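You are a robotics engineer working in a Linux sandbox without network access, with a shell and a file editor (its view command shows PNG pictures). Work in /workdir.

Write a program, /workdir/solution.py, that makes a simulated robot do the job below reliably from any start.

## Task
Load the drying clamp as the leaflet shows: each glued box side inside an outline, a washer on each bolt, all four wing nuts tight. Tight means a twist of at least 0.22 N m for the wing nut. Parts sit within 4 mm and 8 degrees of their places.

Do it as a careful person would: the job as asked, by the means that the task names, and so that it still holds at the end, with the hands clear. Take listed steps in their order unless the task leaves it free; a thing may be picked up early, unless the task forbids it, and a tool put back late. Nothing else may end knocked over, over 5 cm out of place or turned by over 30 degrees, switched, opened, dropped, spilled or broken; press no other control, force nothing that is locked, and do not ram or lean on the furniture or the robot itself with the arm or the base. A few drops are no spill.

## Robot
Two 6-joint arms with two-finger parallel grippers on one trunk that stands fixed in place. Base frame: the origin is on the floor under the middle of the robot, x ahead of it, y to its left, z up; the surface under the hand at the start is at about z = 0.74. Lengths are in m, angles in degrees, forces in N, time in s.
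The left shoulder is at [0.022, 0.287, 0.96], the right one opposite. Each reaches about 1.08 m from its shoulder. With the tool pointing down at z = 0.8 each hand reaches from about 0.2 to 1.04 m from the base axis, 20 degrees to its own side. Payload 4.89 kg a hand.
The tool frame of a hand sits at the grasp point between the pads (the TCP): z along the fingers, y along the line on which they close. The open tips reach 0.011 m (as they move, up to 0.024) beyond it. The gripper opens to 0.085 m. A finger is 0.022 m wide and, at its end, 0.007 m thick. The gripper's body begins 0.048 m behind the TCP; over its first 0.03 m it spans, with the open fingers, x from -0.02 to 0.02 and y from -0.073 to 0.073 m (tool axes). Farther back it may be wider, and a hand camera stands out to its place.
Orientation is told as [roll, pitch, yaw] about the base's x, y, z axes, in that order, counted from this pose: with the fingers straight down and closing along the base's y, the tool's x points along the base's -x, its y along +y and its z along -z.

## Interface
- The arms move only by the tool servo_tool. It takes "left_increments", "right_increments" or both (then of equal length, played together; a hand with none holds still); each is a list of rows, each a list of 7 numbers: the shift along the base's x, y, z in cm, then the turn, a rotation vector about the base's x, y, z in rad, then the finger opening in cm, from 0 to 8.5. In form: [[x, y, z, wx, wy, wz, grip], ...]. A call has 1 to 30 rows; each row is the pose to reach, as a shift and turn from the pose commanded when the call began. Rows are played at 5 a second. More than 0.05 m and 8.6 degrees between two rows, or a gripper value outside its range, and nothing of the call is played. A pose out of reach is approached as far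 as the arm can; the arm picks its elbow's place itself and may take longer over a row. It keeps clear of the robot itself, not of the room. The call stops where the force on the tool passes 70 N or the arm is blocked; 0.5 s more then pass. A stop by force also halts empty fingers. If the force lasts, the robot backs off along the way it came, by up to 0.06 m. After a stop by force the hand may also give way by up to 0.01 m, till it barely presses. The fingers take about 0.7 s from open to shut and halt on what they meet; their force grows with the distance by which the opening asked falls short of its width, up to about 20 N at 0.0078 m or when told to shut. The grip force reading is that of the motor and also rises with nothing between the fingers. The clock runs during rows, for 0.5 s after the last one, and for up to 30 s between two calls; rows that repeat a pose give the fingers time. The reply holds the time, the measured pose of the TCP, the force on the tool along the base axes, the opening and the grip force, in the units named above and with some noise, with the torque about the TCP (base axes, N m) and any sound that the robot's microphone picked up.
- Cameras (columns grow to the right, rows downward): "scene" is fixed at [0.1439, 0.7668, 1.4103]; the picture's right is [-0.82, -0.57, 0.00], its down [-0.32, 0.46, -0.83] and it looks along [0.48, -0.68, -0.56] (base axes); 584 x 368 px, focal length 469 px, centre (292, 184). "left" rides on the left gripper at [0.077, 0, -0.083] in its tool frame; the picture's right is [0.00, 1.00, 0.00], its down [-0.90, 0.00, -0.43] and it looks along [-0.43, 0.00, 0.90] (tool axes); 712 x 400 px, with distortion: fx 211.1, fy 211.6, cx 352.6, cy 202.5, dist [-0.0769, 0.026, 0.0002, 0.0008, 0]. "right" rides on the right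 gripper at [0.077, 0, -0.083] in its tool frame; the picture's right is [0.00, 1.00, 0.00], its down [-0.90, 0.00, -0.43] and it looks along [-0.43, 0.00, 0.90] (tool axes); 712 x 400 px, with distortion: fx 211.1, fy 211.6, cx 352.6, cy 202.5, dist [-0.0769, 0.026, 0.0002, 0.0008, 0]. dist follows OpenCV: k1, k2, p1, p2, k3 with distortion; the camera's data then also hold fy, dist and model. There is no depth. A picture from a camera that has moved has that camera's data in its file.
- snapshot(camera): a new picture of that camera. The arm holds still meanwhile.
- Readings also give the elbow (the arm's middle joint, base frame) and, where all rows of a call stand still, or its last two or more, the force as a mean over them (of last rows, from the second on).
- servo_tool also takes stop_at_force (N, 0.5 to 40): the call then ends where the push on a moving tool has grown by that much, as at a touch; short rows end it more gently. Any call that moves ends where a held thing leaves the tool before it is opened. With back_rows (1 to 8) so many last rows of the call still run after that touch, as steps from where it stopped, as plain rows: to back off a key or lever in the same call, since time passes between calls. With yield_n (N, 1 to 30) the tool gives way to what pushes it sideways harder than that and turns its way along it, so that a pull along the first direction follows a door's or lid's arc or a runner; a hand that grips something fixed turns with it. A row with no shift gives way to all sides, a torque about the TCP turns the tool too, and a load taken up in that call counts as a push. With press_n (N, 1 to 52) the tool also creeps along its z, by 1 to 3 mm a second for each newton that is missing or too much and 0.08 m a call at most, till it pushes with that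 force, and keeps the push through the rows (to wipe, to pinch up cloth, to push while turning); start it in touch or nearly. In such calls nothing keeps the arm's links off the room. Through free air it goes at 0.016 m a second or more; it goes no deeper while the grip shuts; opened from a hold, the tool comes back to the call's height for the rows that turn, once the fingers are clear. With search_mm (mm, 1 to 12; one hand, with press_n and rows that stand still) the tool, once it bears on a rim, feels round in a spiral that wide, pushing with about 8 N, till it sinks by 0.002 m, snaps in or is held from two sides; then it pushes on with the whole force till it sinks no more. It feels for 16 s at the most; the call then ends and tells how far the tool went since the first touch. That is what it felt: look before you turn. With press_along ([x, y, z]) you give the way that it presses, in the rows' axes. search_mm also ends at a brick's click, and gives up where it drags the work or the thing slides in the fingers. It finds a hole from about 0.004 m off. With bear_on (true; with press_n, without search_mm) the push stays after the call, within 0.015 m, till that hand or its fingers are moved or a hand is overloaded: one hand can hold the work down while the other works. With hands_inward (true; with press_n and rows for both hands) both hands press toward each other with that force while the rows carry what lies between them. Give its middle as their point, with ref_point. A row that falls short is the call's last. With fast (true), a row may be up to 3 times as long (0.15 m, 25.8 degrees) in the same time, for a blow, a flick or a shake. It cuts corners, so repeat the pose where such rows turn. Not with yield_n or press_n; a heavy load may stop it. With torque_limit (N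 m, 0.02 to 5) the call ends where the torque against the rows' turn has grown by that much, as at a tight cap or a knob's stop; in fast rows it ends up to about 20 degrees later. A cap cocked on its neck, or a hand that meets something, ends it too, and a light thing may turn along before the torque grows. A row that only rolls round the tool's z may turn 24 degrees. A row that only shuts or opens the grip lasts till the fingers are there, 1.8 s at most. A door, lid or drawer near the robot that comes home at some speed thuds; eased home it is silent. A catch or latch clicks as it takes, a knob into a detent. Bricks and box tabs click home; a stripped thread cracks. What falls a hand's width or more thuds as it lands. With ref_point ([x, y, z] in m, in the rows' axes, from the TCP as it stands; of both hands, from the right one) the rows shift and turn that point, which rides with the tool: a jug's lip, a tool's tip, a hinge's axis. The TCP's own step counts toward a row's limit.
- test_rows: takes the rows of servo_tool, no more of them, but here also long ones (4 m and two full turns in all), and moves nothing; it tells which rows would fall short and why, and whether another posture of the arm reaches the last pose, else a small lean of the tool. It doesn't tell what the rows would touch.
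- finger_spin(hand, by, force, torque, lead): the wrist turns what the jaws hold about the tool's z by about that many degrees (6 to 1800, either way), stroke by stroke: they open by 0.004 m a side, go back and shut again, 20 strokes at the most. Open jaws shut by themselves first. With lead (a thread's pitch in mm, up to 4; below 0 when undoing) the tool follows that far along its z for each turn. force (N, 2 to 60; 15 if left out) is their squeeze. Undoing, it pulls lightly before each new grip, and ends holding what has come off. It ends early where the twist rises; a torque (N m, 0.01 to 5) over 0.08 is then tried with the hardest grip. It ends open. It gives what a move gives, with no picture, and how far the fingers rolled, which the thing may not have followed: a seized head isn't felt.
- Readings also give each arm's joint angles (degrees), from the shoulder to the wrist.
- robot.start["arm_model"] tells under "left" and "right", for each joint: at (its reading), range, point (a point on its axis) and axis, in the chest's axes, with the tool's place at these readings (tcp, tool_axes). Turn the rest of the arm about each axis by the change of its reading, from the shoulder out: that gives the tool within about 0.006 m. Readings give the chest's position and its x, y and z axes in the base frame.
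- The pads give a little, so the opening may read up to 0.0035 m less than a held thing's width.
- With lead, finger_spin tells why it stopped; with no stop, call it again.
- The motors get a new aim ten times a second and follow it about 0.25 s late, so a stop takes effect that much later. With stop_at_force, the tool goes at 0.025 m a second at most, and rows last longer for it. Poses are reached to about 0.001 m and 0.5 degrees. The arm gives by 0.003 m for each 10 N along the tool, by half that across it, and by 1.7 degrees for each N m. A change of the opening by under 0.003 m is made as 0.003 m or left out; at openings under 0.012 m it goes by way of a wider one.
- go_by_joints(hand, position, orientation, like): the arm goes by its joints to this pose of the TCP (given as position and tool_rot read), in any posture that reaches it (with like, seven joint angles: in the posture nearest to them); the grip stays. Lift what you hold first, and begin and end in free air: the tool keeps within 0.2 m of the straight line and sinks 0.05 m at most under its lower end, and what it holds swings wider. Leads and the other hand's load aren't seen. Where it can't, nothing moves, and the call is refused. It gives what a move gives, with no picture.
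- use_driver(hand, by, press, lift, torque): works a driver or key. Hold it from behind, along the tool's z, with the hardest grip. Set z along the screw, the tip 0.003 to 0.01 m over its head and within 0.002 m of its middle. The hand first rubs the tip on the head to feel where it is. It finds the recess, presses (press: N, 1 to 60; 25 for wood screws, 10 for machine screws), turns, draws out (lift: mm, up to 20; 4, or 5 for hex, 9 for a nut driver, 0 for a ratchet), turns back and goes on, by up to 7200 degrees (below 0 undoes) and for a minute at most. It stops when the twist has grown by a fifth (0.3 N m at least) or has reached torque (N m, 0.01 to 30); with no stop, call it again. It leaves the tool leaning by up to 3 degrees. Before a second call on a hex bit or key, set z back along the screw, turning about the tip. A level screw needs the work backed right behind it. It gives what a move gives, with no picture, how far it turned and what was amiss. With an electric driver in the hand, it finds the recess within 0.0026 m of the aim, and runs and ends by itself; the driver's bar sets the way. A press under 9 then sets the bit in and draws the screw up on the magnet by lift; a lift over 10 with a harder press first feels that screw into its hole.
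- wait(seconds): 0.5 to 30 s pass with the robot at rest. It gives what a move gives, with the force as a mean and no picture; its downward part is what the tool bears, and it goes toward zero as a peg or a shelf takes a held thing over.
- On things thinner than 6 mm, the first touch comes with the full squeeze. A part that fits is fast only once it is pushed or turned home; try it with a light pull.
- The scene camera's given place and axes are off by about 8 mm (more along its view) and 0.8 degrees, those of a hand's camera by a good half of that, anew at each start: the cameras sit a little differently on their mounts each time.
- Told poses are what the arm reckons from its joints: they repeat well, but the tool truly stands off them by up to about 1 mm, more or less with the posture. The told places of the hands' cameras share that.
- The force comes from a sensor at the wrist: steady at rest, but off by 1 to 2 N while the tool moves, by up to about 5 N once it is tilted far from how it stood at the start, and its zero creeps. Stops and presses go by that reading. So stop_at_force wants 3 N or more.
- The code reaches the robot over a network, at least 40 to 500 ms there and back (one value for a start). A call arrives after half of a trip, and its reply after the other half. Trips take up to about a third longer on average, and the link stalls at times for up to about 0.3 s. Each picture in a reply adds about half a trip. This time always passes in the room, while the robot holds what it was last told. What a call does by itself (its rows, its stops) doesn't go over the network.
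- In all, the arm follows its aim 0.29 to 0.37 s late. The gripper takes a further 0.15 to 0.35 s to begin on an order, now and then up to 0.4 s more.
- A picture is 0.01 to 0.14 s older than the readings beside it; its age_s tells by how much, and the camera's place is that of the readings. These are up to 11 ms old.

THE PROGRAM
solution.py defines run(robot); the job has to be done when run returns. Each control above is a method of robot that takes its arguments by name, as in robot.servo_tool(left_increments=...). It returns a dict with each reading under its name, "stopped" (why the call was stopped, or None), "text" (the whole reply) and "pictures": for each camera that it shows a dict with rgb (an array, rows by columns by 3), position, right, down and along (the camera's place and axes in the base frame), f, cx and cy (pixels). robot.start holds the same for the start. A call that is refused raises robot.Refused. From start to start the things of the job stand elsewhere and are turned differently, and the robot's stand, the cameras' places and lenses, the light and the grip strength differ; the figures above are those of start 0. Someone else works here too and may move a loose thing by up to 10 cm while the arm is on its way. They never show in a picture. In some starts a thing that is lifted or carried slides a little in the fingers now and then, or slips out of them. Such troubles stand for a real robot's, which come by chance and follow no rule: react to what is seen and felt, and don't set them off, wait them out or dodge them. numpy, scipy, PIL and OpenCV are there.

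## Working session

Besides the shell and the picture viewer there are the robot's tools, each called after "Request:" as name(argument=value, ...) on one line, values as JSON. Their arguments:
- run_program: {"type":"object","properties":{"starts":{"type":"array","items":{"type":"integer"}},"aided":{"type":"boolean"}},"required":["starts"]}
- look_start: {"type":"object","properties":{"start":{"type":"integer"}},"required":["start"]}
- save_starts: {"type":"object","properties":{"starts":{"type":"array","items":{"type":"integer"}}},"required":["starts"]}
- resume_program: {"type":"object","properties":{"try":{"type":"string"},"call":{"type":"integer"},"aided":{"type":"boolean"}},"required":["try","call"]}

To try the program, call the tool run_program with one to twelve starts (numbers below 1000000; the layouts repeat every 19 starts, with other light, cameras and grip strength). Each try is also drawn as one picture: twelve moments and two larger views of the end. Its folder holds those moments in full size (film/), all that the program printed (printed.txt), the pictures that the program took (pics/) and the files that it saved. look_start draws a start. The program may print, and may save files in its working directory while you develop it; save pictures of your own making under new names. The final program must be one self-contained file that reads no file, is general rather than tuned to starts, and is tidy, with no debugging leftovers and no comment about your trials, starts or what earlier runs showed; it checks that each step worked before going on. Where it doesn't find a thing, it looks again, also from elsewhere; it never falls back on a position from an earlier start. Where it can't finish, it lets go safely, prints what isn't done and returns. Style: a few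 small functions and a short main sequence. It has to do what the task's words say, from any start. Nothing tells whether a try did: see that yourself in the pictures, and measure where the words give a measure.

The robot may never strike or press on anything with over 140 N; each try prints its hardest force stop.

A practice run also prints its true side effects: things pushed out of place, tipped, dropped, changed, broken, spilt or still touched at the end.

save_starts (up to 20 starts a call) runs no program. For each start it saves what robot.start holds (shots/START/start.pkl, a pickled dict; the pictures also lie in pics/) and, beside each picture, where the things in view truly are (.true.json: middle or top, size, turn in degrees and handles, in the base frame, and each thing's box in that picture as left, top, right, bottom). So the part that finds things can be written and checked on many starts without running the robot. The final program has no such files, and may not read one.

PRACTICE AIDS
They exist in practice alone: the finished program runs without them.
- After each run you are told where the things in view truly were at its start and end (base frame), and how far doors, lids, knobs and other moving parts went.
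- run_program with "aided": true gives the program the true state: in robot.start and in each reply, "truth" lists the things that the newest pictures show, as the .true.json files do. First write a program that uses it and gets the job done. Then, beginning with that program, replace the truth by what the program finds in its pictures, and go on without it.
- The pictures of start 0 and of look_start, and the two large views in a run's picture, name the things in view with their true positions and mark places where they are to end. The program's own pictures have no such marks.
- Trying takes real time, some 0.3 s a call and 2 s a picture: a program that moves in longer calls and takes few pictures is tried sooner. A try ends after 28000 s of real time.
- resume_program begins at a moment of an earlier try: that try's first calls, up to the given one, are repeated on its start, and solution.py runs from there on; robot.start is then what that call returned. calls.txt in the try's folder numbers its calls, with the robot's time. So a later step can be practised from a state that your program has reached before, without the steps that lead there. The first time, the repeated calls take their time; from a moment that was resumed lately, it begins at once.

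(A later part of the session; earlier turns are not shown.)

Request:
run_program(starts=[49,50,51,52,53,54,55,56,57,58,59,60])

```text
start 49: the program ran to its end; ended at 3313 s after 1514 calls; force stops 0; side effects: none; picture: runs/020_start49/film.png
truly, at the start (base frame, m): drying clamp base middle [0.712, -0.002, 0.788], turned -163.0 degrees; glued box side middle [0.651, -0.19, 0.752], turned -90.0 degrees; glued box side middle [0.541, -0.174, 0.752], turned -108.0 degrees; white caul middle [0.771, 0.416, 0.754], turned -104.0 degrees; glued box side middle [0.651, -0.278, 0.752], turned -90.0 degrees; glued box side middle [0.556, -0.278, 0.752], turned -90.0 degrees; white caul middle [0.603, 0.34, 0.754], turned -90.0 degrees; glued box side middle [0.684, -0.428, 0.751], turned 26.0 degrees; glued box side middle [0.579, -0.438, 0.75], turned -28.0 degrees; white caul middle [0.771, -0.22, 0.754], turned -90.0 degrees; beech batten middle [0.763, 0.22, 0.755], turned -90.0 degrees; beech batten middle [0.763, 0.164, 0.755], turned -90.0 degrees; washer middle [0.748, -0.34, 0.755], turned -90.0 degrees; washer middle [0.748, -0.392, 0.755], turned -90.0 degrees; washer middle [0.803, -0.34, 0.755], turned -90.0 degrees; washer middle [0.803, -0.392, 0.755], turned -90.0 degrees
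truly, at the end (base frame, m): drying clamp base middle [0.711, 0.0, 0.788], turned -163.0 degrees; glued box side middle [0.664, -0.014, 0.778], turned 17.0 degrees; white caul middle [0.712, 0.0, 0.81], turned -163.0 degrees; glued box side middle [0.664, -0.014, 0.76], turned 18.0 degrees; white caul middle [0.712, 0.0, 0.792], turned -163.0 degrees; glued box side middle [0.665, -0.014, 0.796], turned 17.0 degrees; white caul middle [0.711, 0.0, 0.774], turned 17.0 degrees; beech batten middle [0.756, 0.015, 0.817], turned -163.0 degrees; beech batten middle [0.666, -0.014, 0.817], turned -163.0 degrees; washer middle [0.742, 0.063, 0.827], turned 7.0 degrees; washer middle [0.65, 0.034, 0.827], turned 7.0 degrees; wing nut middle [0.741, 0.063, 0.84], turned -108.0 degrees; wing nut middle [0.65, 0.034, 0.839], turned -113.0 degrees; wing nut middle [0.451, 0.197, 0.748], turned -15.0 degrees; caul board middle [0.678, 0.282, 0.743], turned -90.0 degrees; panel board middle [0.678, -0.278, 0.747], turned -90.0 degrees
Mishap: no wing nut stays upright.
Mishap: no wing nut stays upright.
Mishap: no wing nut stays upright.
Mishap: no wing nut stays upright.
Mishap: no wing nut stays upright.
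Mishap: no wing nut stays upright.
Mishap: no wing nut stays upright.
Mishap: no wing nut stays upright.
Mishap: no wing nut stays upright.
Not done, as no wing nut stays upright: 15 of 15 parts are loaded, 3 o

start 50: the program ran to its end; ended at 3495 s after 1417 calls; force stops 0; side effects: none; picture: runs/020_start50/film.png
truly, at the start (base frame, m): drying clamp base middle [0.805, 0.02, 0.788], turned -88.0 degrees; glued box side middle [0.749, -0.155, 0.752], turned -151.0 degrees; glued box side middle [0.653, -0.167, 0.752], turned 29.0 degrees; white caul middle [0.931, 0.405, 0.754], turned 145.0 degrees; glued box side middle [0.744, -0.276, 0.752], turned -93.0 degrees; glued box side middle [0.649, -0.271, 0.752], turned -93.0 degrees; white caul middle [0.696, 0.396, 0.754], turned 94.0 degrees; glued box side middle [0.751, -0.389, 0.752], turned 137.0 degrees; glued box side middle [0.618, -0.411, 0.752], turned -126.0 degrees; white caul middle [0.867, -0.223, 0.754], turned -93.0 degrees; beech batten middle [0.863, 0.22, 0.755], turned -90.0 degrees; beech batten middle [0.863, 0.164, 0.755], turned -90.0 degrees; washer middle [0.838, -0.343, 0.755], turned -93.0 degrees; washer middle [0.836, -0.395, 0.755], turned -93.0 degrees; washer middle [0.893, -0.345, 0.755], turned -93.0 degrees; washer middle [0.891, -0.397, 0.755], turned -93.0 degrees
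truly, at the end (base frame, m): drying clamp base middle [0.805, 0.019, 0.788], turned -88.0 degrees; glued box side middle [0.803, 0.067, 0.796], turned 93.0 degrees; white caul middle [0.805, 0.019, 0.81], turned 92.0 degrees; glued box side middle [0.803, 0.067, 0.76], turned -88.0 degrees; white caul middle [0.805, 0.019, 0.774], turned 92.0 degrees; glued box side middle [0.803, 0.068, 0.778], turned 92.0 degrees; white caul middle [0.805, 0.02, 0.792], turned -88.0 degrees; beech batten middle [0.804, 0.067, 0.817], turned -88.0 degrees; beech batten middle [0.806, -0.028, 0.817], turned -88.0 degrees; washer middle [0.854, 0.069, 0.827], turned 64.0 degrees; washer middle [0.752, 0.066, 0.827], turned -81.0 degrees; wing nut middle [0.665, 0.125, 0.747], turned 105.0 degrees; wing nut middle [0.544, 0.218, 0.748], turned -16.0 degrees; wing nut middle [0.857, -0.027, 0.839], turned -73.0 degrees; wing nut middle [0.752, 0.066, 0.84], turned -108.0 degrees; small yellow t-shirt middle [0.619, 0.737, 0.772], its own corners (two of the hem, then the upper outer ends) [[0.528, 0.707, 0.746], [0.614, 0.699, 0.742], [0.693, 0.666, 0.743], [0.587, 0.832, 0.741]], the middle of its top edge [0.708, 0.783, 0.747], 23% lying open
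Mishap: a wing nut is not where it was.
Mishap: the fingers missed a wing nut.
Mishap: no wing nut stays upright.
Mishap: no wing nut stays upright.
Mishap: no wing nut stays upright.
Mishap: no wing nut stays upright.
Mishap: no wing nut stays upright.
Mishap: no wing nut stays upright.
Mishap: no wing nut stays upright.
Not done, as no wing nut stays upright: 15 of 15 parts are loaded, 2 o

start 51: the program ran to its end; ended at 2675 s after 1335 calls; force stops 0; side effects: none; picture: runs/020_start51/film.png
truly, at the start (base frame, m): drying clamp base middle [0.616, -0.021, 0.788], turned -159.0 degrees; glued box side middle [0.579, -0.272, 0.752], turned -171.0 degrees; glued box side middle [0.5, -0.249, 0.752], turned -93.0 degrees; white caul middle [0.713, 0.29, 0.754], turned -90.0 degrees; glued box side middle [0.575, -0.364, 0.752], turned -173.0 degrees; glued box side middle [0.496, -0.337, 0.752], turned -93.0 degrees; white caul middle [0.511, 0.333, 0.754], turned -36.0 degrees; glued box side middle [0.596, -0.466, 0.752], turned 105.0 degrees; glued box side middle [0.494, -0.476, 0.752], turned 145.0 degrees; white caul middle [0.714, -0.289, 0.754], turned -93.0 degrees; beech batten middle [0.713, 0.17, 0.755], turned -90.0 degrees; beech batten middle [0.713, 0.114, 0.755], turned -90.0 degrees; washer middle [0.685, -0.408, 0.755], turned -93.0 degrees; washer middle [0.682, -0.46, 0.755], turned -93.0 degrees; washer middle [0.74, -0.411, 0.755], turned -93.0 degrees; washer middle [0.737, -0.463, 0.755], turned -93.0 degrees
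truly, at the end (base frame, m): drying clamp base middle [0.615, -0.021, 0.788], turned -159.0 degrees; glued box side middle [0.57, -0.038, 0.796], turned 20.0 degrees; glued box side middle [0.571, -0.038, 0.76], turned 20.0 degrees; white caul middle [0.616, -0.021, 0.774], turned -159.0 degrees; glued box side middle [0.57, -0.037, 0.778], turned 20.0 degrees; white caul middle [0.615, -0.021, 0.81], turned -159.0 degrees; white caul middle [0.615, -0.02, 0.792], turned 20.0 degrees; beech batten middle [0.661, -0.003, 0.817], turned -160.0 degrees; beech batten middle [0.57, -0.037, 0.817], turned -159.0 degrees; washer middle [0.678, -0.051, 0.827], turned -154.0 degrees; washer middle [0.588, -0.086, 0.827], turned -153.0 degrees; washer middle [0.642, 0.044, 0.827], turned 7.0 degrees; washer middle [0.553, 0.01, 0.827], turned 6.0 degrees; wing nut middle [0.57, 0.192, 0.754], turned 133.0 degrees; wing nut middle [0.642, 0.044, 0.84], turned -113.0 degrees; wing nut middle [0.355, 0.177, 0.748], turned -14.0 degrees
Mishap: no wing nut stays upright.
Mishap: no wing nut stays upright.
Mishap: no wing nut stays upright.
Mishap: no wing nut stays upright.
Mishap: no wing nut stays upright.
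Mishap: no wing nut stays upright.
Mishap: no wing nut stays upright.
Mishap: no wing nut stays upright.
Not done, as no wing nut stays upright: 15 of 15 parts are loaded, 2 o

start 52: the program ran to its end; ended at 3868 s after 1670 calls; force stops 0; side effects: none; picture: runs/020_start52/film.png
truly, at the start (base frame, m): drying clamp base middle [0.763, -0.014, 0.788], turned -36.0 degrees; glued box side middle [0.751, -0.19, 0.752], turned -90.0 degrees; glued box side middle [0.656, -0.19, 0.752], turned -90.0 degrees; white caul middle [0.944, 0.389, 0.754], turned 116.0 degrees; glued box side middle [0.751, -0.278, 0.752], turned -90.0 degrees; glued box side middle [0.656, -0.278, 0.752], turned -90.0 degrees; white caul middle [0.651, 0.382, 0.754], turned 12.0 degrees; glued box side middle [0.73, -0.381, 0.752], turned -179.0 degrees; glued box side middle [0.631, -0.397, 0.752], turned -47.0 degrees; white caul middle [0.871, -0.22, 0.754], turned -90.0 degrees; beech batten middle [0.863, 0.22, 0.755], turned -90.0 degrees; beech batten middle [0.863, 0.164, 0.755], turned -90.0 degrees; washer middle [0.848, -0.34, 0.755], turned -90.0 degrees; washer middle [0.848, -0.392, 0.755], turned -90.0 degrees; washer middle [0.903, -0.34, 0.755], turned -90.0 degrees; washer middle [0.903, -0.392, 0.755], turned -90.0 degrees
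truly, at the end (base frame, m): drying clamp base middle [0.762, -0.014, 0.788], turned -36.0 degrees; white caul middle [0.762, -0.015, 0.792], turned 144.0 degrees; white caul middle [0.763, -0.015, 0.809], turned 144.0 degrees; white caul middle [0.762, -0.014, 0.774], turned -36.0 degrees; beech batten middle [0.724, 0.013, 0.816], turned -36.0 degrees; beech batten middle [0.8, -0.043, 0.816], turned -36.0 degrees; washer middle [0.753, 0.055, 0.826], turned -47.0 degrees; washer middle [0.693, -0.028, 0.825], turned -47.0 degrees; washer middle [0.771, -0.084, 0.826], turned -47.0 degrees; wing nut middle [0.831, -0.001, 0.838], turned 90.0 degrees; wing nut middle [0.771, -0.083, 0.837], turned -24.0 degrees; wing nut middle [0.753, 0.056, 0.837], turned -173.0 degrees; wing nut middle [0.693, -0.027, 0.837], turned 135.0 degrees; small yellow t-shirt middle [0.619, 0.737, 0.772], its own corners (two of the hem, then the upper outer ends) [[0.528, 0.707, 0.746], [0.615, 0.698, 0.742], [0.694, 0.666, 0.743], [0.587, 0.832, 0.741]], the middle of its top edge [0.708, 0.783, 0.747], 23% lying open
Mishap: no wing nut stays upright.
Mishap: no wing nut stays upright.
Mishap: no wing nut stays upright.
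Mishap: no wing nut stays upright.
Mishap: no wing nut stays upright.
Mishap: no wing nut stays upright.
Mishap: no wing nut stays upright.
The clamp is loaded and its four wing nuts are tight.

start 53: the program ran to its end; ended at 2090 s after 908 calls; force stops 0; side effects: none; picture: runs/020_start53/film.png
truly, at the start (base frame, m): drying clamp base middle [0.751, 0.018, 0.788], turned 175.0 degrees; glued box side middle [0.698, -0.169, 0.752], turned -118.0 degrees; glued box side middle [0.593, -0.15, 0.752], turned 125.0 degrees; white caul middle [0.851, 0.405, 0.754], turned -47.0 degrees; glued box side middle [0.701, -0.278, 0.752], turned -90.0 degrees; glued box side middle [0.606, -0.278, 0.752], turned -90.0 degrees; white caul middle [0.601, 0.366, 0.754], turned -145.0 degrees; glued box side middle [0.701, -0.366, 0.752], turned -90.0 degrees; glued box side middle [0.55, -0.402, 0.75], turned 7.0 degrees; white caul middle [0.821, -0.22, 0.754], turned -90.0 degrees; beech batten middle [0.813, 0.22, 0.755], turned -90.0 degrees; beech batten middle [0.813, 0.164, 0.755], turned -90.0 degrees; washer middle [0.798, -0.34, 0.755], turned -90.0 degrees; washer middle [0.798, -0.392, 0.755], turned -90.0 degrees; washer middle [0.853, -0.34, 0.755], turned -90.0 degrees; washer middle [0.853, -0.392, 0.755], turned -90.0 degrees
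truly, at the end (base frame, m): drying clamp base middle [0.751, 0.019, 0.788], turned 175.0 degrees; glued box side middle [0.704, 0.023, 0.795], turned -5.0 degrees; white caul middle [0.752, 0.018, 0.792], turned 175.0 degrees; glued box side middle [0.704, 0.023, 0.76], turned -6.0 degrees; white caul middle [0.751, 0.018, 0.81], turned 174.0 degrees; glued box side middle [0.704, 0.022, 0.778], turned -5.0 degrees; white caul middle [0.752, 0.018, 0.774], turned -5.0 degrees; beech batten middle [0.704, 0.023, 0.816], turned 175.0 degrees; beech batten middle [0.798, 0.015, 0.817], turned 175.0 degrees; washer middle [0.794, -0.037, 0.826], turned -15.0 degrees; washer middle [0.804, 0.064, 0.827], turned -16.0 degrees; washer middle [0.708, 0.073, 0.826], turned -16.0 degrees; wing nut middle [0.698, -0.028, 0.838], turned 72.0 degrees; wing nut middle [0.707, 0.074, 0.838], turned 120.0 degrees; wing nut middle [0.803, 0.065, 0.838], turned -106.0 degrees; wing nut middle [0.794, -0.036, 0.838], turned 21.0 degrees
Mishap: the right arm was stopped: stopped in row 7 (right hand): the 
Mishap: a wing nut is not where it was.
Mishap: a wing nut is not where it was.
Mishap: a wing nut is not where it was.
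The clamp is loaded and its four wing nuts are tight.

start 54: the program ran to its end; ended at 2368 s after 1083 calls; force stops 0; side effects: none; picture: runs/020_start54/film.png
truly, at the start (base frame, m): drying clamp base middle [0.728, 0.014, 0.788], turned 5.0 degrees; glued box side middle [0.701, -0.19, 0.752], turned -90.0 degrees; glued box side middle [0.606, -0.19, 0.752], turned -90.0 degrees; white caul middle [0.873, 0.342, 0.754], turned -168.0 degrees; glued box side middle [0.701, -0.278, 0.752], turned -90.0 degrees; glued box side middle [0.509, -0.404, 0.746], turned 168.0 degrees; white caul middle [0.564, 0.337, 0.754], turned 52.0 degrees; glued box side middle [0.691, -0.428, 0.751], turned 21.0 degrees; glued box side middle [0.606, -0.366, 0.752], turned -90.0 degrees; white caul middle [0.821, -0.22, 0.754], turned -90.0 degrees; beech batten middle [0.813, 0.22, 0.755], turned -90.0 degrees; beech batten middle [0.813, 0.164, 0.755], turned -90.0 degrees; washer middle [0.798, -0.34, 0.755], turned -90.0 degrees; washer middle [0.798, -0.392, 0.755], turned -90.0 degrees; washer middle [0.853, -0.34, 0.755], turned -90.0 degrees; washer middle [0.853, -0.392, 0.755], turned -90.0 degrees
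truly, at the end (base frame, m): drying clamp base middle [0.728, 0.015, 0.788], turned 5.0 degrees; glued box side middle [0.68, 0.011, 0.778], turned 6.0 degrees; white caul middle [0.728, 0.014, 0.81], turned -175.0 degrees; white caul middle [0.727, 0.015, 0.792], turned 6.0 degrees; glued box side middle [0.679, 0.01, 0.796], turned -174.0 degrees; glued box side middle [0.679, 0.01, 0.76], turned 6.0 degrees; white caul middle [0.727, 0.015, 0.774], turned 6.0 degrees; beech batten middle [0.775, 0.019, 0.816], turned -175.0 degrees; beech batten middle [0.679, 0.011, 0.817], turned -175.0 degrees; washer middle [0.78, -0.031, 0.826], turned 13.0 degrees; washer middle [0.684, -0.04, 0.827], turned -6.0 degrees; washer middle [0.77, 0.07, 0.826], turned -5.0 degrees; washer middle [0.675, 0.061, 0.826], turned -5.0 degrees; wing nut middle [0.78, -0.032, 0.838], turned 103.0 degrees; wing nut middle [0.771, 0.07, 0.838], turned 73.0 degrees; wing nut middle [0.685, -0.041, 0.838], turned 63.0 degrees
Mishap: a box side is not where it was.
Mishap: no wing nut stays upright.
Mishap: no wing nut stays upright.
The clamp is loaded and its four wing nuts are tight.

start 55: the program ran to its end; ended at 2273 s after 1012 calls; force stops 0; side effects: none; picture: runs/020_start55/film.png
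truly, at the start (base frame, m): drying clamp base middle [0.688, -0.061, 0.788], turned 169.0 degrees; glued box side middle [0.701, -0.24, 0.752], turned -90.0 degrees; glued box side middle [0.606, -0.24, 0.752], turned -90.0 degrees; white caul middle [0.867, 0.358, 0.754], turned -56.0 degrees; glued box side middle [0.701, -0.328, 0.752], turned -90.0 degrees; glued box side middle [0.606, -0.328, 0.752], turned -90.0 degrees; white caul middle [0.586, 0.338, 0.754], turned -21.0 degrees; glued box side middle [0.726, -0.444, 0.752], turned 38.0 degrees; glued box side middle [0.607, -0.453, 0.752], turned 179.0 degrees; white caul middle [0.821, -0.27, 0.754], turned -90.0 degrees; beech batten middle [0.813, 0.17, 0.755], turned -90.0 degrees; beech batten middle [0.785, 0.045, 0.749], turned 62.0 degrees; washer middle [0.798, -0.39, 0.755], turned -90.0 degrees; washer middle [0.798, -0.442, 0.755], turned -90.0 degrees; washer middle [0.853, -0.39, 0.755], turned -90.0 degrees; washer middle [0.853, -0.442, 0.755], turned -90.0 degrees
truly, at the end (base frame, m): drying clamp base middle [0.687, -0.061, 0.788], turned 169.0 degrees; white caul middle [0.688, -0.061, 0.792], turned 169.0 degrees; white caul middle [0.688, -0.061, 0.809], turned 169.0 degrees; glued box side middle [0.641, -0.052, 0.795], turned 168.0 degrees; white caul middle [0.688, -0.061, 0.774], turned -11.0 degrees; beech batten middle [0.641, -0.052, 0.816], turned 169.0 degrees; beech batten middle [0.735, -0.071, 0.816], turned -11.0 degrees; washer middle [0.725, -0.121, 0.826], turned -22.0 degrees; washer middle [0.631, -0.102, 0.825], turned -24.0 degrees; washer middle [0.744, -0.021, 0.826], turned -24.0 degrees; washer middle [0.651, -0.002, 0.826], turned -21.0 degrees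; wing nut middle [0.63, -0.101, 0.837], turned -103.0 degrees; wing nut middle [0.724, -0.12, 0.837], turned 168.0 degrees; wing nut middle [0.744, -0.02, 0.838], turned 16.0 degrees; wing nut middle [0.65, -0.001, 0.837], turned 19.0 degrees; small yellow t-shirt middle [0.569, 0.687, 0.772], its own corners (two of the hem, then the upper outer ends) [[0.478, 0.657, 0.746], [0.565, 0.648, 0.742], [0.644, 0.616, 0.743], [0.537, 0.782, 0.741]], the middle of its top edge [0.658, 0.733, 0.747], 23% lying open
Mishap: a box side is not where it was.
Mishap: no wing nut stays upright.
The clamp is loaded and its four wing nuts are tight.

start 56: the program ran to its end; ended at 2720 s after 1048 calls; force stops 0; side effects: none; picture: runs/020_start56/film.png
truly, at the start (base frame, m): drying clamp base middle [0.837, -0.02, 0.788], turned -90.0 degrees; glued box side middle [0.851, -0.19, 0.752], turned -90.0 degrees; glued box side middle [0.769, -0.167, 0.752], turned 173.0 degrees; white caul middle [0.981, 0.408, 0.754], turned -51.0 degrees; glued box side middle [0.851, -0.278, 0.752], turned -90.0 degrees; glued box side middle [0.756, -0.278, 0.752], turned -90.0 degrees; white caul middle [0.766, 0.4, 0.754], turned -56.0 degrees; glued box side middle [0.882, -0.397, 0.752], turned 137.0 degrees; glued box side middle [0.705, -0.404, 0.751], turned -130.0 degrees; white caul middle [0.971, -0.22, 0.754], turned -90.0 degrees; beech batten middle [0.954, 0.215, 0.755], turned -92.0 degrees; beech batten middle [0.952, 0.159, 0.755], turned -92.0 degrees; washer middle [0.948, -0.34, 0.755], turned -90.0 degrees; washer middle [0.948, -0.392, 0.755], turned -90.0 degrees; wing nut middle [0.824, 0.22, 0.756], turned -2.0 degrees; wing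 nut middle [0.83, 0.174, 0.754], turned -162.0 degrees
truly, at the end (base frame, m): drying clamp base middle [0.836, -0.02, 0.788], turned -91.0 degrees; glued box side middle [0.838, 0.027, 0.777], turned -91.0 degrees; white caul middle [0.836, -0.021, 0.81], turned -91.0 degrees; white caul middle [0.837, -0.02, 0.774], turned -91.0 degrees; glued box side middle [0.837, 0.027, 0.795], turned 89.0 degrees; white caul middle [0.837, -0.021, 0.792], turned -91.0 degrees; beech batten middle [0.838, 0.027, 0.816], turned -91.0 degrees; beech batten middle [0.835, -0.069, 0.816], turned -91.0 degrees; washer middle [0.887, -0.07, 0.826], turned -83.0 degrees; washer middle [0.787, 0.028, 0.826], turned -82.0 degrees; washer middle [0.889, 0.026, 0.826], turned -83.0 degrees; washer middle [0.785, -0.068, 0.826], turned -82.0 degrees; wing nut middle [0.786, 0.028, 0.838], turned -30.0 degrees; wing nut middle [0.888, 0.027, 0.838], turned 39.0 degrees; wing nut middle [0.785, -0.068, 0.837], turned -45.0 degrees; wing nut middle [0.887, -0.069, 0.837], turned 104.0 degrees
Mishap: no wing nut stays upright.
Mishap: no wing nut stays upright.
The clamp is loaded and its four wing nuts are tight.

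start 57: the program ran to its end; ended at 2059 s after 986 calls; force stops 0; side effects: none; picture: runs/020_start57/film.png
truly, at the start (base frame, m): drying clamp base middle [0.678, 0.011, 0.788], turned -180.0 degrees; glued box side middle [0.655, -0.161, 0.752], turned -10.0 degrees; glued box side middle [0.575, -0.361, 0.752], turned -157.0 degrees; white caul middle [0.797, 0.398, 0.754], turned 33.0 degrees; glued box side middle [0.651, -0.278, 0.752], turned -90.0 degrees; glued box side middle [0.556, -0.278, 0.752], turned -90.0 degrees; white caul middle [0.603, 0.34, 0.754], turned -90.0 degrees; glued box side middle [0.666, -0.385, 0.752], turned 88.0 degrees; glued box side middle [0.499, -0.437, 0.749], turned 2.0 degrees; white caul middle [0.771, -0.22, 0.754], turned -90.0 degrees; beech batten middle [0.763, 0.22, 0.755], turned -90.0 degrees; beech batten middle [0.763, 0.164, 0.755], turned -90.0 degrees; washer middle [0.748, -0.34, 0.755], turned -90.0 degrees; washer middle [0.748, -0.392, 0.755], turned -90.0 degrees; washer middle [0.803, -0.34, 0.755], turned -90.0 degrees; washer middle [0.803, -0.392, 0.755], turned -90.0 degrees
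truly, at the end (base frame, m): drying clamp base middle [0.676, 0.012, 0.788], turned -179.0 degrees; glued box side middle [0.628, 0.012, 0.778], turned 1.0 degrees; white caul middle [0.676, 0.012, 0.81], turned 0.0 degrees; glued box side middle [0.628, 0.012, 0.76], turned 1.0 degrees; white caul middle [0.677, 0.012, 0.792], turned -180.0 degrees; glued box side middle [0.628, 0.012, 0.796], turned -179.0 degrees; white caul middle [0.677, 0.013, 0.774], turned 1.0 degrees; beech batten middle [0.724, 0.013, 0.816], turned -179.0 degrees; beech batten middle [0.628, 0.012, 0.817], turned -179.0 degrees; washer middle [0.724, -0.038, 0.826], turned -9.0 degrees; washer middle [0.628, -0.039, 0.827], turned -10.0 degrees; washer middle [0.723, 0.064, 0.826], turned -10.0 degrees; washer middle [0.627, 0.063, 0.826], turned -10.0 degrees; wing nut middle [0.629, -0.039, 0.838], turned -159.0 degrees; wing nut middle [0.724, 0.064, 0.838], turned 107.0 degrees; wing nut middle [0.725, -0.038, 0.838], turned -55.0 degrees
Mishap: no wing nut stays upright.
The clamp is loaded and its four wing nuts are tight.

start 58: the program ran to its end; ended at 2197 s after 967 calls; force stops 0; side effects: none; picture: runs/020_start58/film.png
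truly, at the start (base frame, m): drying clamp base middle [0.705, 0.013, 0.788], turned 115.0 degrees; glued box side middle [0.651, -0.143, 0.752], turned -76.0 degrees; glued box side middle [0.556, -0.19, 0.752], turned -90.0 degrees; white caul middle [0.79, 0.316, 0.754], turned -176.0 degrees; glued box side middle [0.651, -0.278, 0.752], turned -90.0 degrees; glued box side middle [0.514, -0.438, 0.75], turned -67.0 degrees; white caul middle [0.535, 0.401, 0.754], turned -94.0 degrees; glued box side middle [0.651, -0.366, 0.752], turned -90.0 degrees; glued box side middle [0.556, -0.366, 0.752], turned -90.0 degrees; white caul middle [0.771, -0.22, 0.754], turned -90.0 degrees; beech batten middle [0.735, 0.217, 0.755], turned 93.0 degrees; beech batten middle [0.763, 0.164, 0.755], turned -90.0 degrees; washer middle [0.748, -0.34, 0.755], turned -90.0 degrees; washer middle [0.748, -0.392, 0.755], turned -90.0 degrees; washer middle [0.803, -0.34, 0.755], turned -90.0 degrees; washer middle [0.803, -0.392, 0.755], turned -90.0 degrees
truly, at the end (base frame, m): drying clamp base middle [0.704, 0.013, 0.788], turned 114.0 degrees; glued box side middle [0.684, 0.058, 0.796], turned -66.0 degrees; white caul middle [0.704, 0.013, 0.81], turned -65.0 degrees; white caul middle [0.705, 0.013, 0.792], turned -65.0 degrees; glued box side middle [0.684, 0.058, 0.778], turned -65.0 degrees; white caul middle [0.704, 0.013, 0.774], turned -66.0 degrees; beech batten middle [0.684, 0.057, 0.817], turned 115.0 degrees; beech batten middle [0.724, -0.03, 0.817], turned -66.0 degrees; washer middle [0.731, 0.078, 0.827], turned -65.0 degrees; washer middle [0.638, 0.036, 0.827], turned -66.0 degrees; wing nut middle [0.638, 0.036, 0.839], turned -113.0 degrees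; wing nut middle [0.579, 0.119, 0.747], turned 100.0 degrees; caul board middle [0.675, 0.281, 0.743], turned -89.0 degrees; panel board middle [0.678, -0.278, 0.747], turned -90.0 degrees
Mishap: a box side is not where it was.
Mishap: the fingers missed a wing nut.
Mishap: the fingers missed a wing nut.
Mishap: the wing nut is not seen in the fingers.
Mishap: the fingers missed a wing nut.
Mishap: the fingers missed a wing nut.
Mishap: the fingers missed a wing nut.
Mishap: the fingers missed a wing nut.
Mishap: the fingers missed a wing nut.
Mishap: the fingers missed a wing nut.
Mishap: the fingers missed a wing nut.
Not done, as the fingers missed a wing nut: 15 of 15 parts are loaded,

start 59: the program ran to its end; ended at 3217 s after 1278 calls; force stops 0; side effects: none; picture: runs/020_start59/film.png
truly, at the start (base frame, m): drying clamp base middle [0.766, 0.011, 0.788], turned -87.0 degrees; glued box side middle [0.709, -0.151, 0.752], turned -175.0 degrees; glued box side middle [0.606, -0.19, 0.752], turned -90.0 degrees; white caul middle [0.829, 0.409, 0.754], turned -87.0 degrees; glued box side middle [0.701, -0.278, 0.752], turned -90.0 degrees; glued box side middle [0.606, -0.278, 0.752], turned -90.0 degrees; white caul middle [0.645, 0.373, 0.754], turned 94.0 degrees; glued box side middle [0.684, -0.403, 0.752], turned 27.0 degrees; glued box side middle [0.578, -0.426, 0.751], turned -42.0 degrees; white caul middle [0.821, -0.22, 0.754], turned -90.0 degrees; beech batten middle [0.813, 0.22, 0.755], turned -90.0 degrees; beech batten middle [0.813, 0.164, 0.755], turned -90.0 degrees; washer middle [0.798, -0.34, 0.755], turned -90.0 degrees; washer middle [0.798, -0.392, 0.755], turned -90.0 degrees; washer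 middle [0.853, -0.34, 0.755], turned -90.0 degrees; washer middle [0.853, -0.392, 0.755], turned -90.0 degrees
truly, at the end (base frame, m): drying clamp base middle [0.766, 0.011, 0.788], turned -87.0 degrees; white caul middle [0.767, 0.011, 0.81], turned -87.0 degrees; white caul middle [0.767, 0.011, 0.774], turned 92.0 degrees; white caul middle [0.766, 0.012, 0.792], turned -87.0 degrees; beech batten middle [0.763, 0.06, 0.817], turned -87.0 degrees; beech batten middle [0.768, -0.038, 0.817], turned -87.0 degrees; washer middle [0.815, 0.061, 0.827], turned -77.0 degrees; wing nut middle [0.582, 0.121, 0.747], turned 110.0 degrees; wing nut middle [0.717, -0.039, 0.839], turned 65.0 degrees; wing nut middle [0.713, 0.056, 0.84], turned -109.0 degrees; wing nut middle [0.819, -0.035, 0.839], turned -112.0 degrees; small yellow t-shirt middle [0.569, 0.737, 0.772], its own corners (two of the hem, then the upper outer ends) [[0.478, 0.707, 0.746], [0.564, 0.699, 0.742], [0.643, 0.666, 0.743], [0.537, 0.832, 0.741]], the middle of its top edge [0.658, 0.783, 0.747], 23% lying open; caul board middle [0.729, 0.282, 0.743], turned -90.0 degrees; panel board middle [0.728, -0.278, 0.747], turned -90.0 degrees
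Mishap: a box side is not where it was.
Mishap: no wing nut stays upright.
Mishap: the left arm was stopped: stopped in row 7 (left hand): the he
Mishap: no wing nut stays upright.
Mishap: no wing nut stays upright.
Mishap: no wing nut stays upright.
Mishap: the fingers missed a wing nut.
Mishap: the fingers missed a wing nut.
Mishap: the fingers missed a wing nut.
Mishap: the fingers missed a wing nut.
Mishap: the fingers missed a wing nut.
Mishap: the fingers missed a wing nut.
Mishap: the fingers missed a wing nut.
Mishap: the fingers missed a wing nut.
Not done, as the fingers missed a wing nut: 15 of 15 parts are loaded,

start 60: the program ran to its end; ended at 2261 s after 1080 calls; force stops 0; side effects: none; picture: runs/020_start60/film.png
truly, at the start (base frame, m): drying clamp base middle [0.8, -0.092, 0.788], turned -171.0 degrees; glued box side middle [0.753, -0.271, 0.752], turned -50.0 degrees; glued box side middle [0.658, -0.271, 0.752], turned 76.0 degrees; white caul middle [0.901, 0.25, 0.754], turned -157.0 degrees; glued box side middle [0.751, -0.378, 0.752], turned -90.0 degrees; glued box side middle [0.625, -0.548, 0.749], turned 126.0 degrees; white caul middle [0.679, 0.294, 0.754], turned -45.0 degrees; glued box side middle [0.784, -0.449, 0.752], turned 76.0 degrees; glued box side middle [0.656, -0.438, 0.752], turned -15.0 degrees; white caul middle [0.871, -0.32, 0.754], turned -90.0 degrees; beech batten middle [0.863, 0.12, 0.755], turned -90.0 degrees; beech batten middle [0.863, 0.064, 0.755], turned -90.0 degrees; washer middle [0.848, -0.44, 0.755], turned -90.0 degrees; washer middle [0.848, -0.492, 0.755], turned -90.0 degrees; washer middle [0.903, -0.44, 0.755], turned -90.0 degrees; washer middle [0.903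, -0.492, 0.755], turned -90.0 degrees
truly, at the end (base frame, m): drying clamp base middle [0.799, -0.091, 0.788], turned -171.0 degrees; white caul middle [0.799, -0.091, 0.81], turned -171.0 degrees; white caul middle [0.799, -0.09, 0.792], turned -171.0 degrees; white caul middle [0.8, -0.09, 0.774], turned 9.0 degrees; beech batten middle [0.846, -0.084, 0.816], turned 9.0 degrees; beech batten middle [0.751, -0.098, 0.816], turned -171.0 degrees; washer middle [0.854, -0.134, 0.826], turned -2.0 degrees; washer middle [0.759, -0.149, 0.826], turned -3.0 degrees; washer middle [0.838, -0.033, 0.826], turned -2.0 degrees; washer middle [0.743, -0.048, 0.826], turned -1.0 degrees; wing nut middle [0.759, -0.149, 0.838], turned 140.0 degrees; wing nut middle [0.744, -0.048, 0.838], turned 97.0 degrees; wing nut middle [0.839, -0.033, 0.838], turned 2.0 degrees; wing nut middle [0.854, -0.134, 0.838], turned 70.0 degrees; small yellow t-shirt middle [0.619, 0.637, 0.772], its own corners (two of the hem, then the upper outer ends) [[0.528, 0.607, 0.746], [0.614, 0.599, 0.742], [0.693, 0.566, 0.743], [0.587, 0.732, 0.741]], the middle of its top edge [0.708, 0.683, 0.747], 23% lying open
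Mishap: the right arm was stopped: stopped in row 5 (right hand): the 
Mishap: a box side is not where it was.
Mishap: no wing nut stays upright.
The clamp is loaded and its four wing nuts are tight.
```

```bash
cd /workdir/runs; for s in 49 51; do echo == $s; awk '/stack 15 0/{f=1} f' 020_start$s/log.txt | grep -v "stroke\|clamp\|on bolt" | cut -c1-170 | head -70; done
```

```text
== 49
--- saved at call 434 stack 15 0
#97 plan left wing nut [0.632, 0.22, 0.746] [4.6] 0
#98 confirm wing nut 0.424 0.424 1.0 [0.8, 0.2, 0.7, -0.2, -0.6, 1.2] 0.746
#99 confirm wing nut 0.49 0.584 1.0 [-0.6, -0.1, 0.8, -0.0, -0.4, -0.5] 0.747
#99 picked wing nut short -0.137 width 4.1 [-0.3, -0.5, -0.3]
#100 touch -1.503 [0.0, 0.1, -0.8]
   [call 456 stopped: stopped in row 2 (left hand): it sank and bears again, or is held from two sides; the commanded pose is now th]
#100 searched [0.035, -0.434] -1.59 [0.6, -0.1, 0.3]
--- saved at call 476 stack 15 1
#102 plan left wing nut [0.537, 0.16, 0.745] [1.6, 1.8, 1.4] 0
#103 confirm wing nut 0.631 0.631 1.0 [-0.2, 2.0, 0.4, 7.5, -0.3, -0.1] 0.745
#104 confirm wing nut 0.574 0.55 1.0 [0.1, -0.6, 1.1, -3.5, 1.5, -0.3] 0.746
#104 picked wing nut short 0.06 width 38.9 [0.6, -0.6, 0.1]
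#105 hold wing nut [0.72, 0.7, 0.67, 0.72] 0.926 [-0.6, -1.5, 0.7, -4.4, 0.1, -0.3] 38.9
#105 stood 0.559 6.0 88.355 [0.6, -1.4, 0.3]
#107 stands [(False, [0.45, 0.196, 0.739], 0.76)] [0.451, 0.198, 0.748]
#107 plan left wing nut [0.45, 0.196, 0.739] [1.6, 1.8, 1.6] 0
#108 confirm wing nut 0.821 0.821 1.0 [0.2, 0.3, 0.1, 1.2, 0.7, -1.5] 0.74
#109 confirm wing nut 0.653 0.556 1.0 [0.1, -0.9, 0.4, -4.8, -0.0, -0.0] 0.74
#109 picked wing nut short -0.222 width 38.9 [0.2, -0.2, 0.5]
#110 hold wing nut [0.67, 0.66, 0.61, 0.67] 0.919 [-0.7, -1.4, 0.5, -3.8, 0.4, -0.1] 38.9
#110 stood 0.265 2.0 88.298 [0.7, -0.6, 0.6]
#112 stands [(False, [0.45, 0.194, 0.741], 0.77)] [0.451, 0.198, 0.748]
#112 plan left wing nut [0.45, 0.194, 0.741] [1.6, 1.8, 1.6] 0
#113 confirm wing nut 0.812 0.812 1.0 [0.1, 0.5, -0.4, 2.1, 1.0, 0.3] 0.74
#114 confirm wing nut 0.646 0.536 1.0 [-0.1, -0.7, -0.5, -3.6, -0.5, 0.0] 0.74
#114 picked wing nut short 0.115 width 38.9 [0.1, -0.6, 0.4]
#115 hold wing nut [0.65, 0.63, 0.56, 0.66] 0.934 [-0.5, -0.8, 0.5, -2.9, -0.2, -0.4] 38.9
#115 stood 0.444 2.0 88.952 [0.6, -0.7, 0.2]
#117 stands [(False, [0.449, 0.194, 0.74], 0.78)] [0.451, 0.198, 0.748]
#117 plan left wing nut [0.449, 0.194, 0.74] [1.6, 1.8, 1.6] 0
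#118 confirm wing nut 0.839 0.839 1.0 [-0.2, 0.6, 0.2, 2.0, 3.6, -0.3] 0.74
#119 confirm wing nut 0.665 0.573 1.0 [0.8, -1.0, 0.1, -4.7, -4.6, -0.4] 0.74
#119 picked wing nut short 0.549 width 38.9 [-0.2, -0.7, -0.4]
#120 hold wing nut [0.66, 0.61, 0.53, 0.66] 0.912 [-0.7, -1.5, 0.9, -3.5, -0.3, 0.1] 38.9
#120 stood 0.314 2.0 88.69 [0.3, -0.1, 0.1]
#122 stands [(False, [0.449, 0.193, 0.738], 0.64)] [0.451, 0.198, 0.748]
Mishap: no wing nut stays upright.
#124 plan left wing nut [0.616, 0.159, 0.746] [1.6, 1.8, 5.8] 0
#125 confirm wing nut 0.644 0.644 1.0 [-0.7, 1.5, 0.2, 6.8, 5.9, 1.6] 0.746
#126 confirm wing nut 0.553 0.483 1.0 [0.8, -0.1, -0.8, -1.2, -3.3, -0.5] 0.745
#126 picked wing nut short 0.181 width 38.9 [1.7, -0.3, 1.9]
#127 hold wing nut [0.66, 0.64, 0.57, 0.71] 0.948 [-0.2, -2.9, 1.2, -7.5, -2.6, -0.8] 38.9
#127 stood 1.851 62.0 20.691 [0.1, -1.2, 0.7]
#129 stands [(True, [0.451, 0.121, 0.742], 0.6)] [0.451, 0.118, 0.75]
#129 plan left wing nut [0.451, 0.121, 0.742] [4.7] 0
#130 confirm wing nut 0.658 0.658 1.0 [-0.3, 0.2, 1.2, 0.1, 1.3, 0.2] 0.743
#131 confirm wing nut 0.626 0.612 1.0 [0.1, 0.3, -1.1, -0.1, -0.5, 0.2] 0.742
#131 picked wing nut short -0.472 width 4.1 [0.7, -0.9, -0.7]
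#132 touch -1.768 [0.0, -1.8, -0.3]
   [call 614 stopped: stopped in row 2 (left hand): it sank and bears again, or is held from two sides; the commanded pose is now th]
#132 searched [0.147, -0.771] -1.778 [0.2, -0.8, -0.1]
--- saved at call 634 stack 15 2
#134 plan left wing nut [0.579, 0.211, 0.745] [1.8, 5.8] 0
#135 confirm wing nut 0.601 0.601 1.0 [-0.1, 1.8, 0.8, 6.8, -0.9, 0.3] 0.746
#136 confirm wing nut 0.569 0.533 1.0 [-0.3, -0.3, -0.3, -2.2, 1.8, -0.6] 0.746
#136 picked wing nut short 0.051 width 38.9 [0.2, -1.1, 0.6]
#137 hold wing nut [0.69, 0.68, 0.64, 0.7] 0.911 [-0.9, -1.0, 1.0, -5.0, 0.3, -0.6] 38.9
#137 stood 0.789 62.0 22.861 [-0.1, -0.7, -0.3]
#139 stands [(True, [0.452, 0.121, 0.741], 0.62)] [0.451, 0.118, 0.751]
#139 plan left wing nut [0.452, 0.121, 0.741] [4.6] 0
#140 confirm wing nut 0.68 0.68 1.0 [0.1, 0.3, 0.5, -0.1, 0.5, -0.2] 0.741
#141 confirm wing nut 0.649 0.63 1.0 [-0.2, 0.1, -0.3, -1.2, -0.5, 0.1] 0.741
#141 picked wing nut short 0.183 width 4.1 [0.6, -1.4, -0.8]
#142 touch -1.123 [-3.0, -0.3, -1.0]
#142 searched [-0.805, 0.374] -2.021 [6.8, -5.5, 1.5]
--- saved at call 699 stack 15 3
#144 plan left wing nut [0.449, 0.193, 0.738] [5.8] 0
#145 confirm wing nut 0.67 0.67 1.0 [0.5, 0.6, 0.8, 1.0, -0.6, 0.0] 0.739
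#146 confirm wing nut 0.604 0.545 1.0 [-0.3, 0.0, -1.0, 1.7, 1.5, -0.6] 0.738
== 51
--- saved at call 437 stack 15 0
#97 plan left wing nut [0.583, 0.116, 0.745] [4.8, 4.8] 0
#98 confirm wing nut 0.703 0.703 1.0 [0.0, -0.2, 1.2, -0.1, 0.3, 0.4] 0.747
#99 confirm wing nut 0.583 0.472 1.0 [-0.1, 0.1, 0.2, 0.1, -1.1, 0.3] 0.747
#99 picked wing nut short -0.107 width 4.0 [-0.1, -0.1, 0.4]
#100 touch -2.133 [0.1, -0.2, -0.5]
   [call 459 stopped: stopped in row 2 (left hand): it sank and bears again, or is held from two sides; the commanded pose is now th]
#100 searched [-0.605, -0.809] -2.245 [1.0, -0.6, 0.1]
--- saved at call 479 stack 15 1
#102 plan left wing nut [0.51, 0.115, 0.746] [4.8] 0
#103 confirm wing nut 0.467 0.467 1.0 [0.3, -0.8, 0.1, -1.4, -0.9, 0.3] 0.746
#104 confirm wing nut 0.442 0.446 1.0 [-0.3, 0.2, 0.6, -0.5, -0.1, 0.0] 0.746
#104 picked wing nut short -0.717 width 4.0 [-0.3, -0.2, 0.3]
#105 touch -3.023 [0.1, -0.5, -0.5]
   [call 502 stopped: stopped in row 2 (left hand): it sank and bears again, or is held from two sides; the commanded pose is now th]
#105 searched [-0.111, 0.418] -3.109 [-0.7, -0.4, 0.9]
--- saved at call 522 stack 15 2
#107 plan left wing nut [0.503, 0.201, 0.746] [2.2, 0.4] 0
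#108 confirm wing nut 0.416 0.416 1.0 [0.0, 0.3, 0.3, 0.5, 0.2, -0.4] 0.746
#109 confirm wing nut 0.436 0.456 1.0 [0.2, -0.1, 0.9, 0.8, -0.8, -0.4] 0.747
#109 picked wing nut short 0.468 width 38.8 [0.0, -0.7, 0.1]
#110 hold wing nut [0.69, 0.68, 0.67, 0.69] 0.947 [-1.0, -0.0, -0.1, 0.3, -0.1, -0.2] 38.8
#110 stood 0.636 2.0 88.223 [0.3, -0.9, 0.3]
#112 stands [(False, [0.356, 0.176, 0.742], 0.63)] [0.357, 0.18, 0.748]
#112 plan left wing nut [0.356, 0.176, 0.742] [2.2, 1.7] 0
#113 confirm wing nut 0.754 0.754 1.0 [0.1, 0.0, -0.1, 1.4, -1.2, 0.5] 0.742
#114 confirm wing nut 0.6 0.454 1.0 [0.4, -0.7, -1.3, -4.0, -1.0, -0.5] 0.74
#114 picked wing nut short 0.242 width 38.8 [0.3, -0.3, -0.1]
#115 hold wing nut [0.6, 0.59, 0.51, 0.61] 0.962 [0.1, -1.3, 1.0, -3.4, -0.1, 0.2] 38.8
#115 stood 0.727 2.0 88.48 [0.1, -0.3, -0.8]
#117 stands [(False, [0.356, 0.176, 0.742], 0.66)] [0.357, 0.18, 0.748]
#117 plan left wing nut [0.356, 0.176, 0.742] [2.2, 1.7] 0
#118 confirm wing nut 0.628 0.628 1.0 [0.2, -0.1, -0.3, -0.1, -0.1, -0.5] 0.742
#119 confirm wing nut 0.562 0.524 1.0 [0.2, -1.0, -1.1, -5.3, -0.4, -0.1] 0.74
#119 picked wing nut short 0.323 width 38.8 [0.0, 0.0, 0.0]
#120 hold wing nut [0.63, 0.62, 0.58, 0.64] 0.97 [0.4, -1.5, 0.7, -1.2, -0.4, 0.6] 38.8
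#120 stood 1.305 2.0 89.19 [0.3, -0.4, -0.1]
#122 stands [(False, [0.356, 0.177, 0.742], 0.63)] [0.357, 0.18, 0.748]
#122 plan left wing nut [0.356, 0.177, 0.742] [2.2, 1.7] 0
#123 confirm wing nut 0.774 0.774 1.0 [0.2, -0.0, -0.3, 1.5, -0.2, 0.1] 0.742
#124 confirm wing nut 0.618 0.505 1.0 [0.5, -0.8, -0.9, -4.4, -2.5, -0.3] 0.741
#124 picked wing nut short -0.141 width 38.8 [0.2, -0.2, -0.2]
#125 hold wing nut [0.62, 0.6, 0.56, 0.62] 0.962 [0.2, -1.3, 0.9, -3.5, -0.3, 0.1] 38.8
#125 stood 1.246 2.0 88.704 [0.1, -0.6, -0.5]
#127 stands [(False, [0.356, 0.176, 0.742], 0.62)] [0.357, 0.18, 0.748]
Mishap: no wing nut stays upright.
#129 plan left wing nut [0.356, 0.176, 0.742] [2.2, 1.7] 0
#130 confirm wing nut 0.758 0.758 1.0 [-0.2, 0.8, -0.3, 3.1, -0.3, 0.7] 0.741
#131 confirm wing nut 0.612 0.503 1.0 [0.3, -0.9, -1.5, -4.0, -0.4, -0.4] 0.74
#131 picked wing nut short -0.516 width 38.8 [-0.1, -0.7, 0.0]
#132 hold wing nut [0.65, 0.64, 0.56, 0.66] 0.962 [-0.0, -0.8, 1.7, -3.5, 0.4, -0.6] 38.8
#132 stood 1.005 2.0 88.229 [0.5, -0.5, -0.7]
#134 stands [(False, [0.355, 0.176, 0.74], 0.62)] [0.357, 0.18, 0.748]
#134 plan left wing nut [0.355, 0.176, 0.74] [2.2, 1.7] 0
#135 confirm wing nut 0.733 0.733 1.0 [0.1, 0.7, 0.1, 1.8, 0.3, -0.7] 0.74
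#136 confirm wing nut 0.608 0.52 1.0 [0.5, -1.0, -0.7, -4.4, -2.0, -0.8] 0.74
#136 picked wing nut short 0.384 width 38.8 [0.5, -0.3, 0.3]
#137 hold wing nut [0.64, 0.63, 0.54, 0.64] 0.962 [0.0, -1.5, 1.4, -3.4, 0.1, -0.4] 38.8
#137 stood 0.536 2.0 88.953 [0.2, -0.3, -0.6]
#139 stands [(False, [0.356, 0.177, 0.739], 0.62)] [0.357, 0.18, 0.748]
#139 plan left wing nut [0.356, 0.177, 0.739] [2.2, 1.7] 0
#140 confirm wing nut 0.736 0.736 1.0 [-0.3, 0.2, 0.5, 0.7, 0.6, 0.9] 0.74
#141 confirm wing nut 0.587 0.488 1.0 [0.1, -1.0, 0.6, -4.7, 0.6, -0.3] 0.74
#141 picked wing nut short 0.596 width 38.8 [0.4, -0.5, -0.3]
#142 hold wing nut [0.63, 0.61, 0.49, 0.64] 0.97 [0.3, -0.9, 2.3, -2.7, 0.5, -0.6] 38.8
#142 stood 0.884 2.0 89.246 [0.6, -0.4, -0.8]
#144 stands [(False, [0.354, 0.176, 0.742], 0.7)] [0.357, 0.18, 0.748]
#144 plan left wing nut [0.354, 0.176, 0.742] [2.2, 1.7] 0
#145 confirm wing nut 0.693 0.693 1.0 [-0.1, 0.2, -0.0, 2.0, 1.7, -0.5] 0.742
#146 confirm wing nut 0.596 0.52 1.0 [0.6, -1.0, -1.5, -4.7, -3.1, -0.4] 0.74
```

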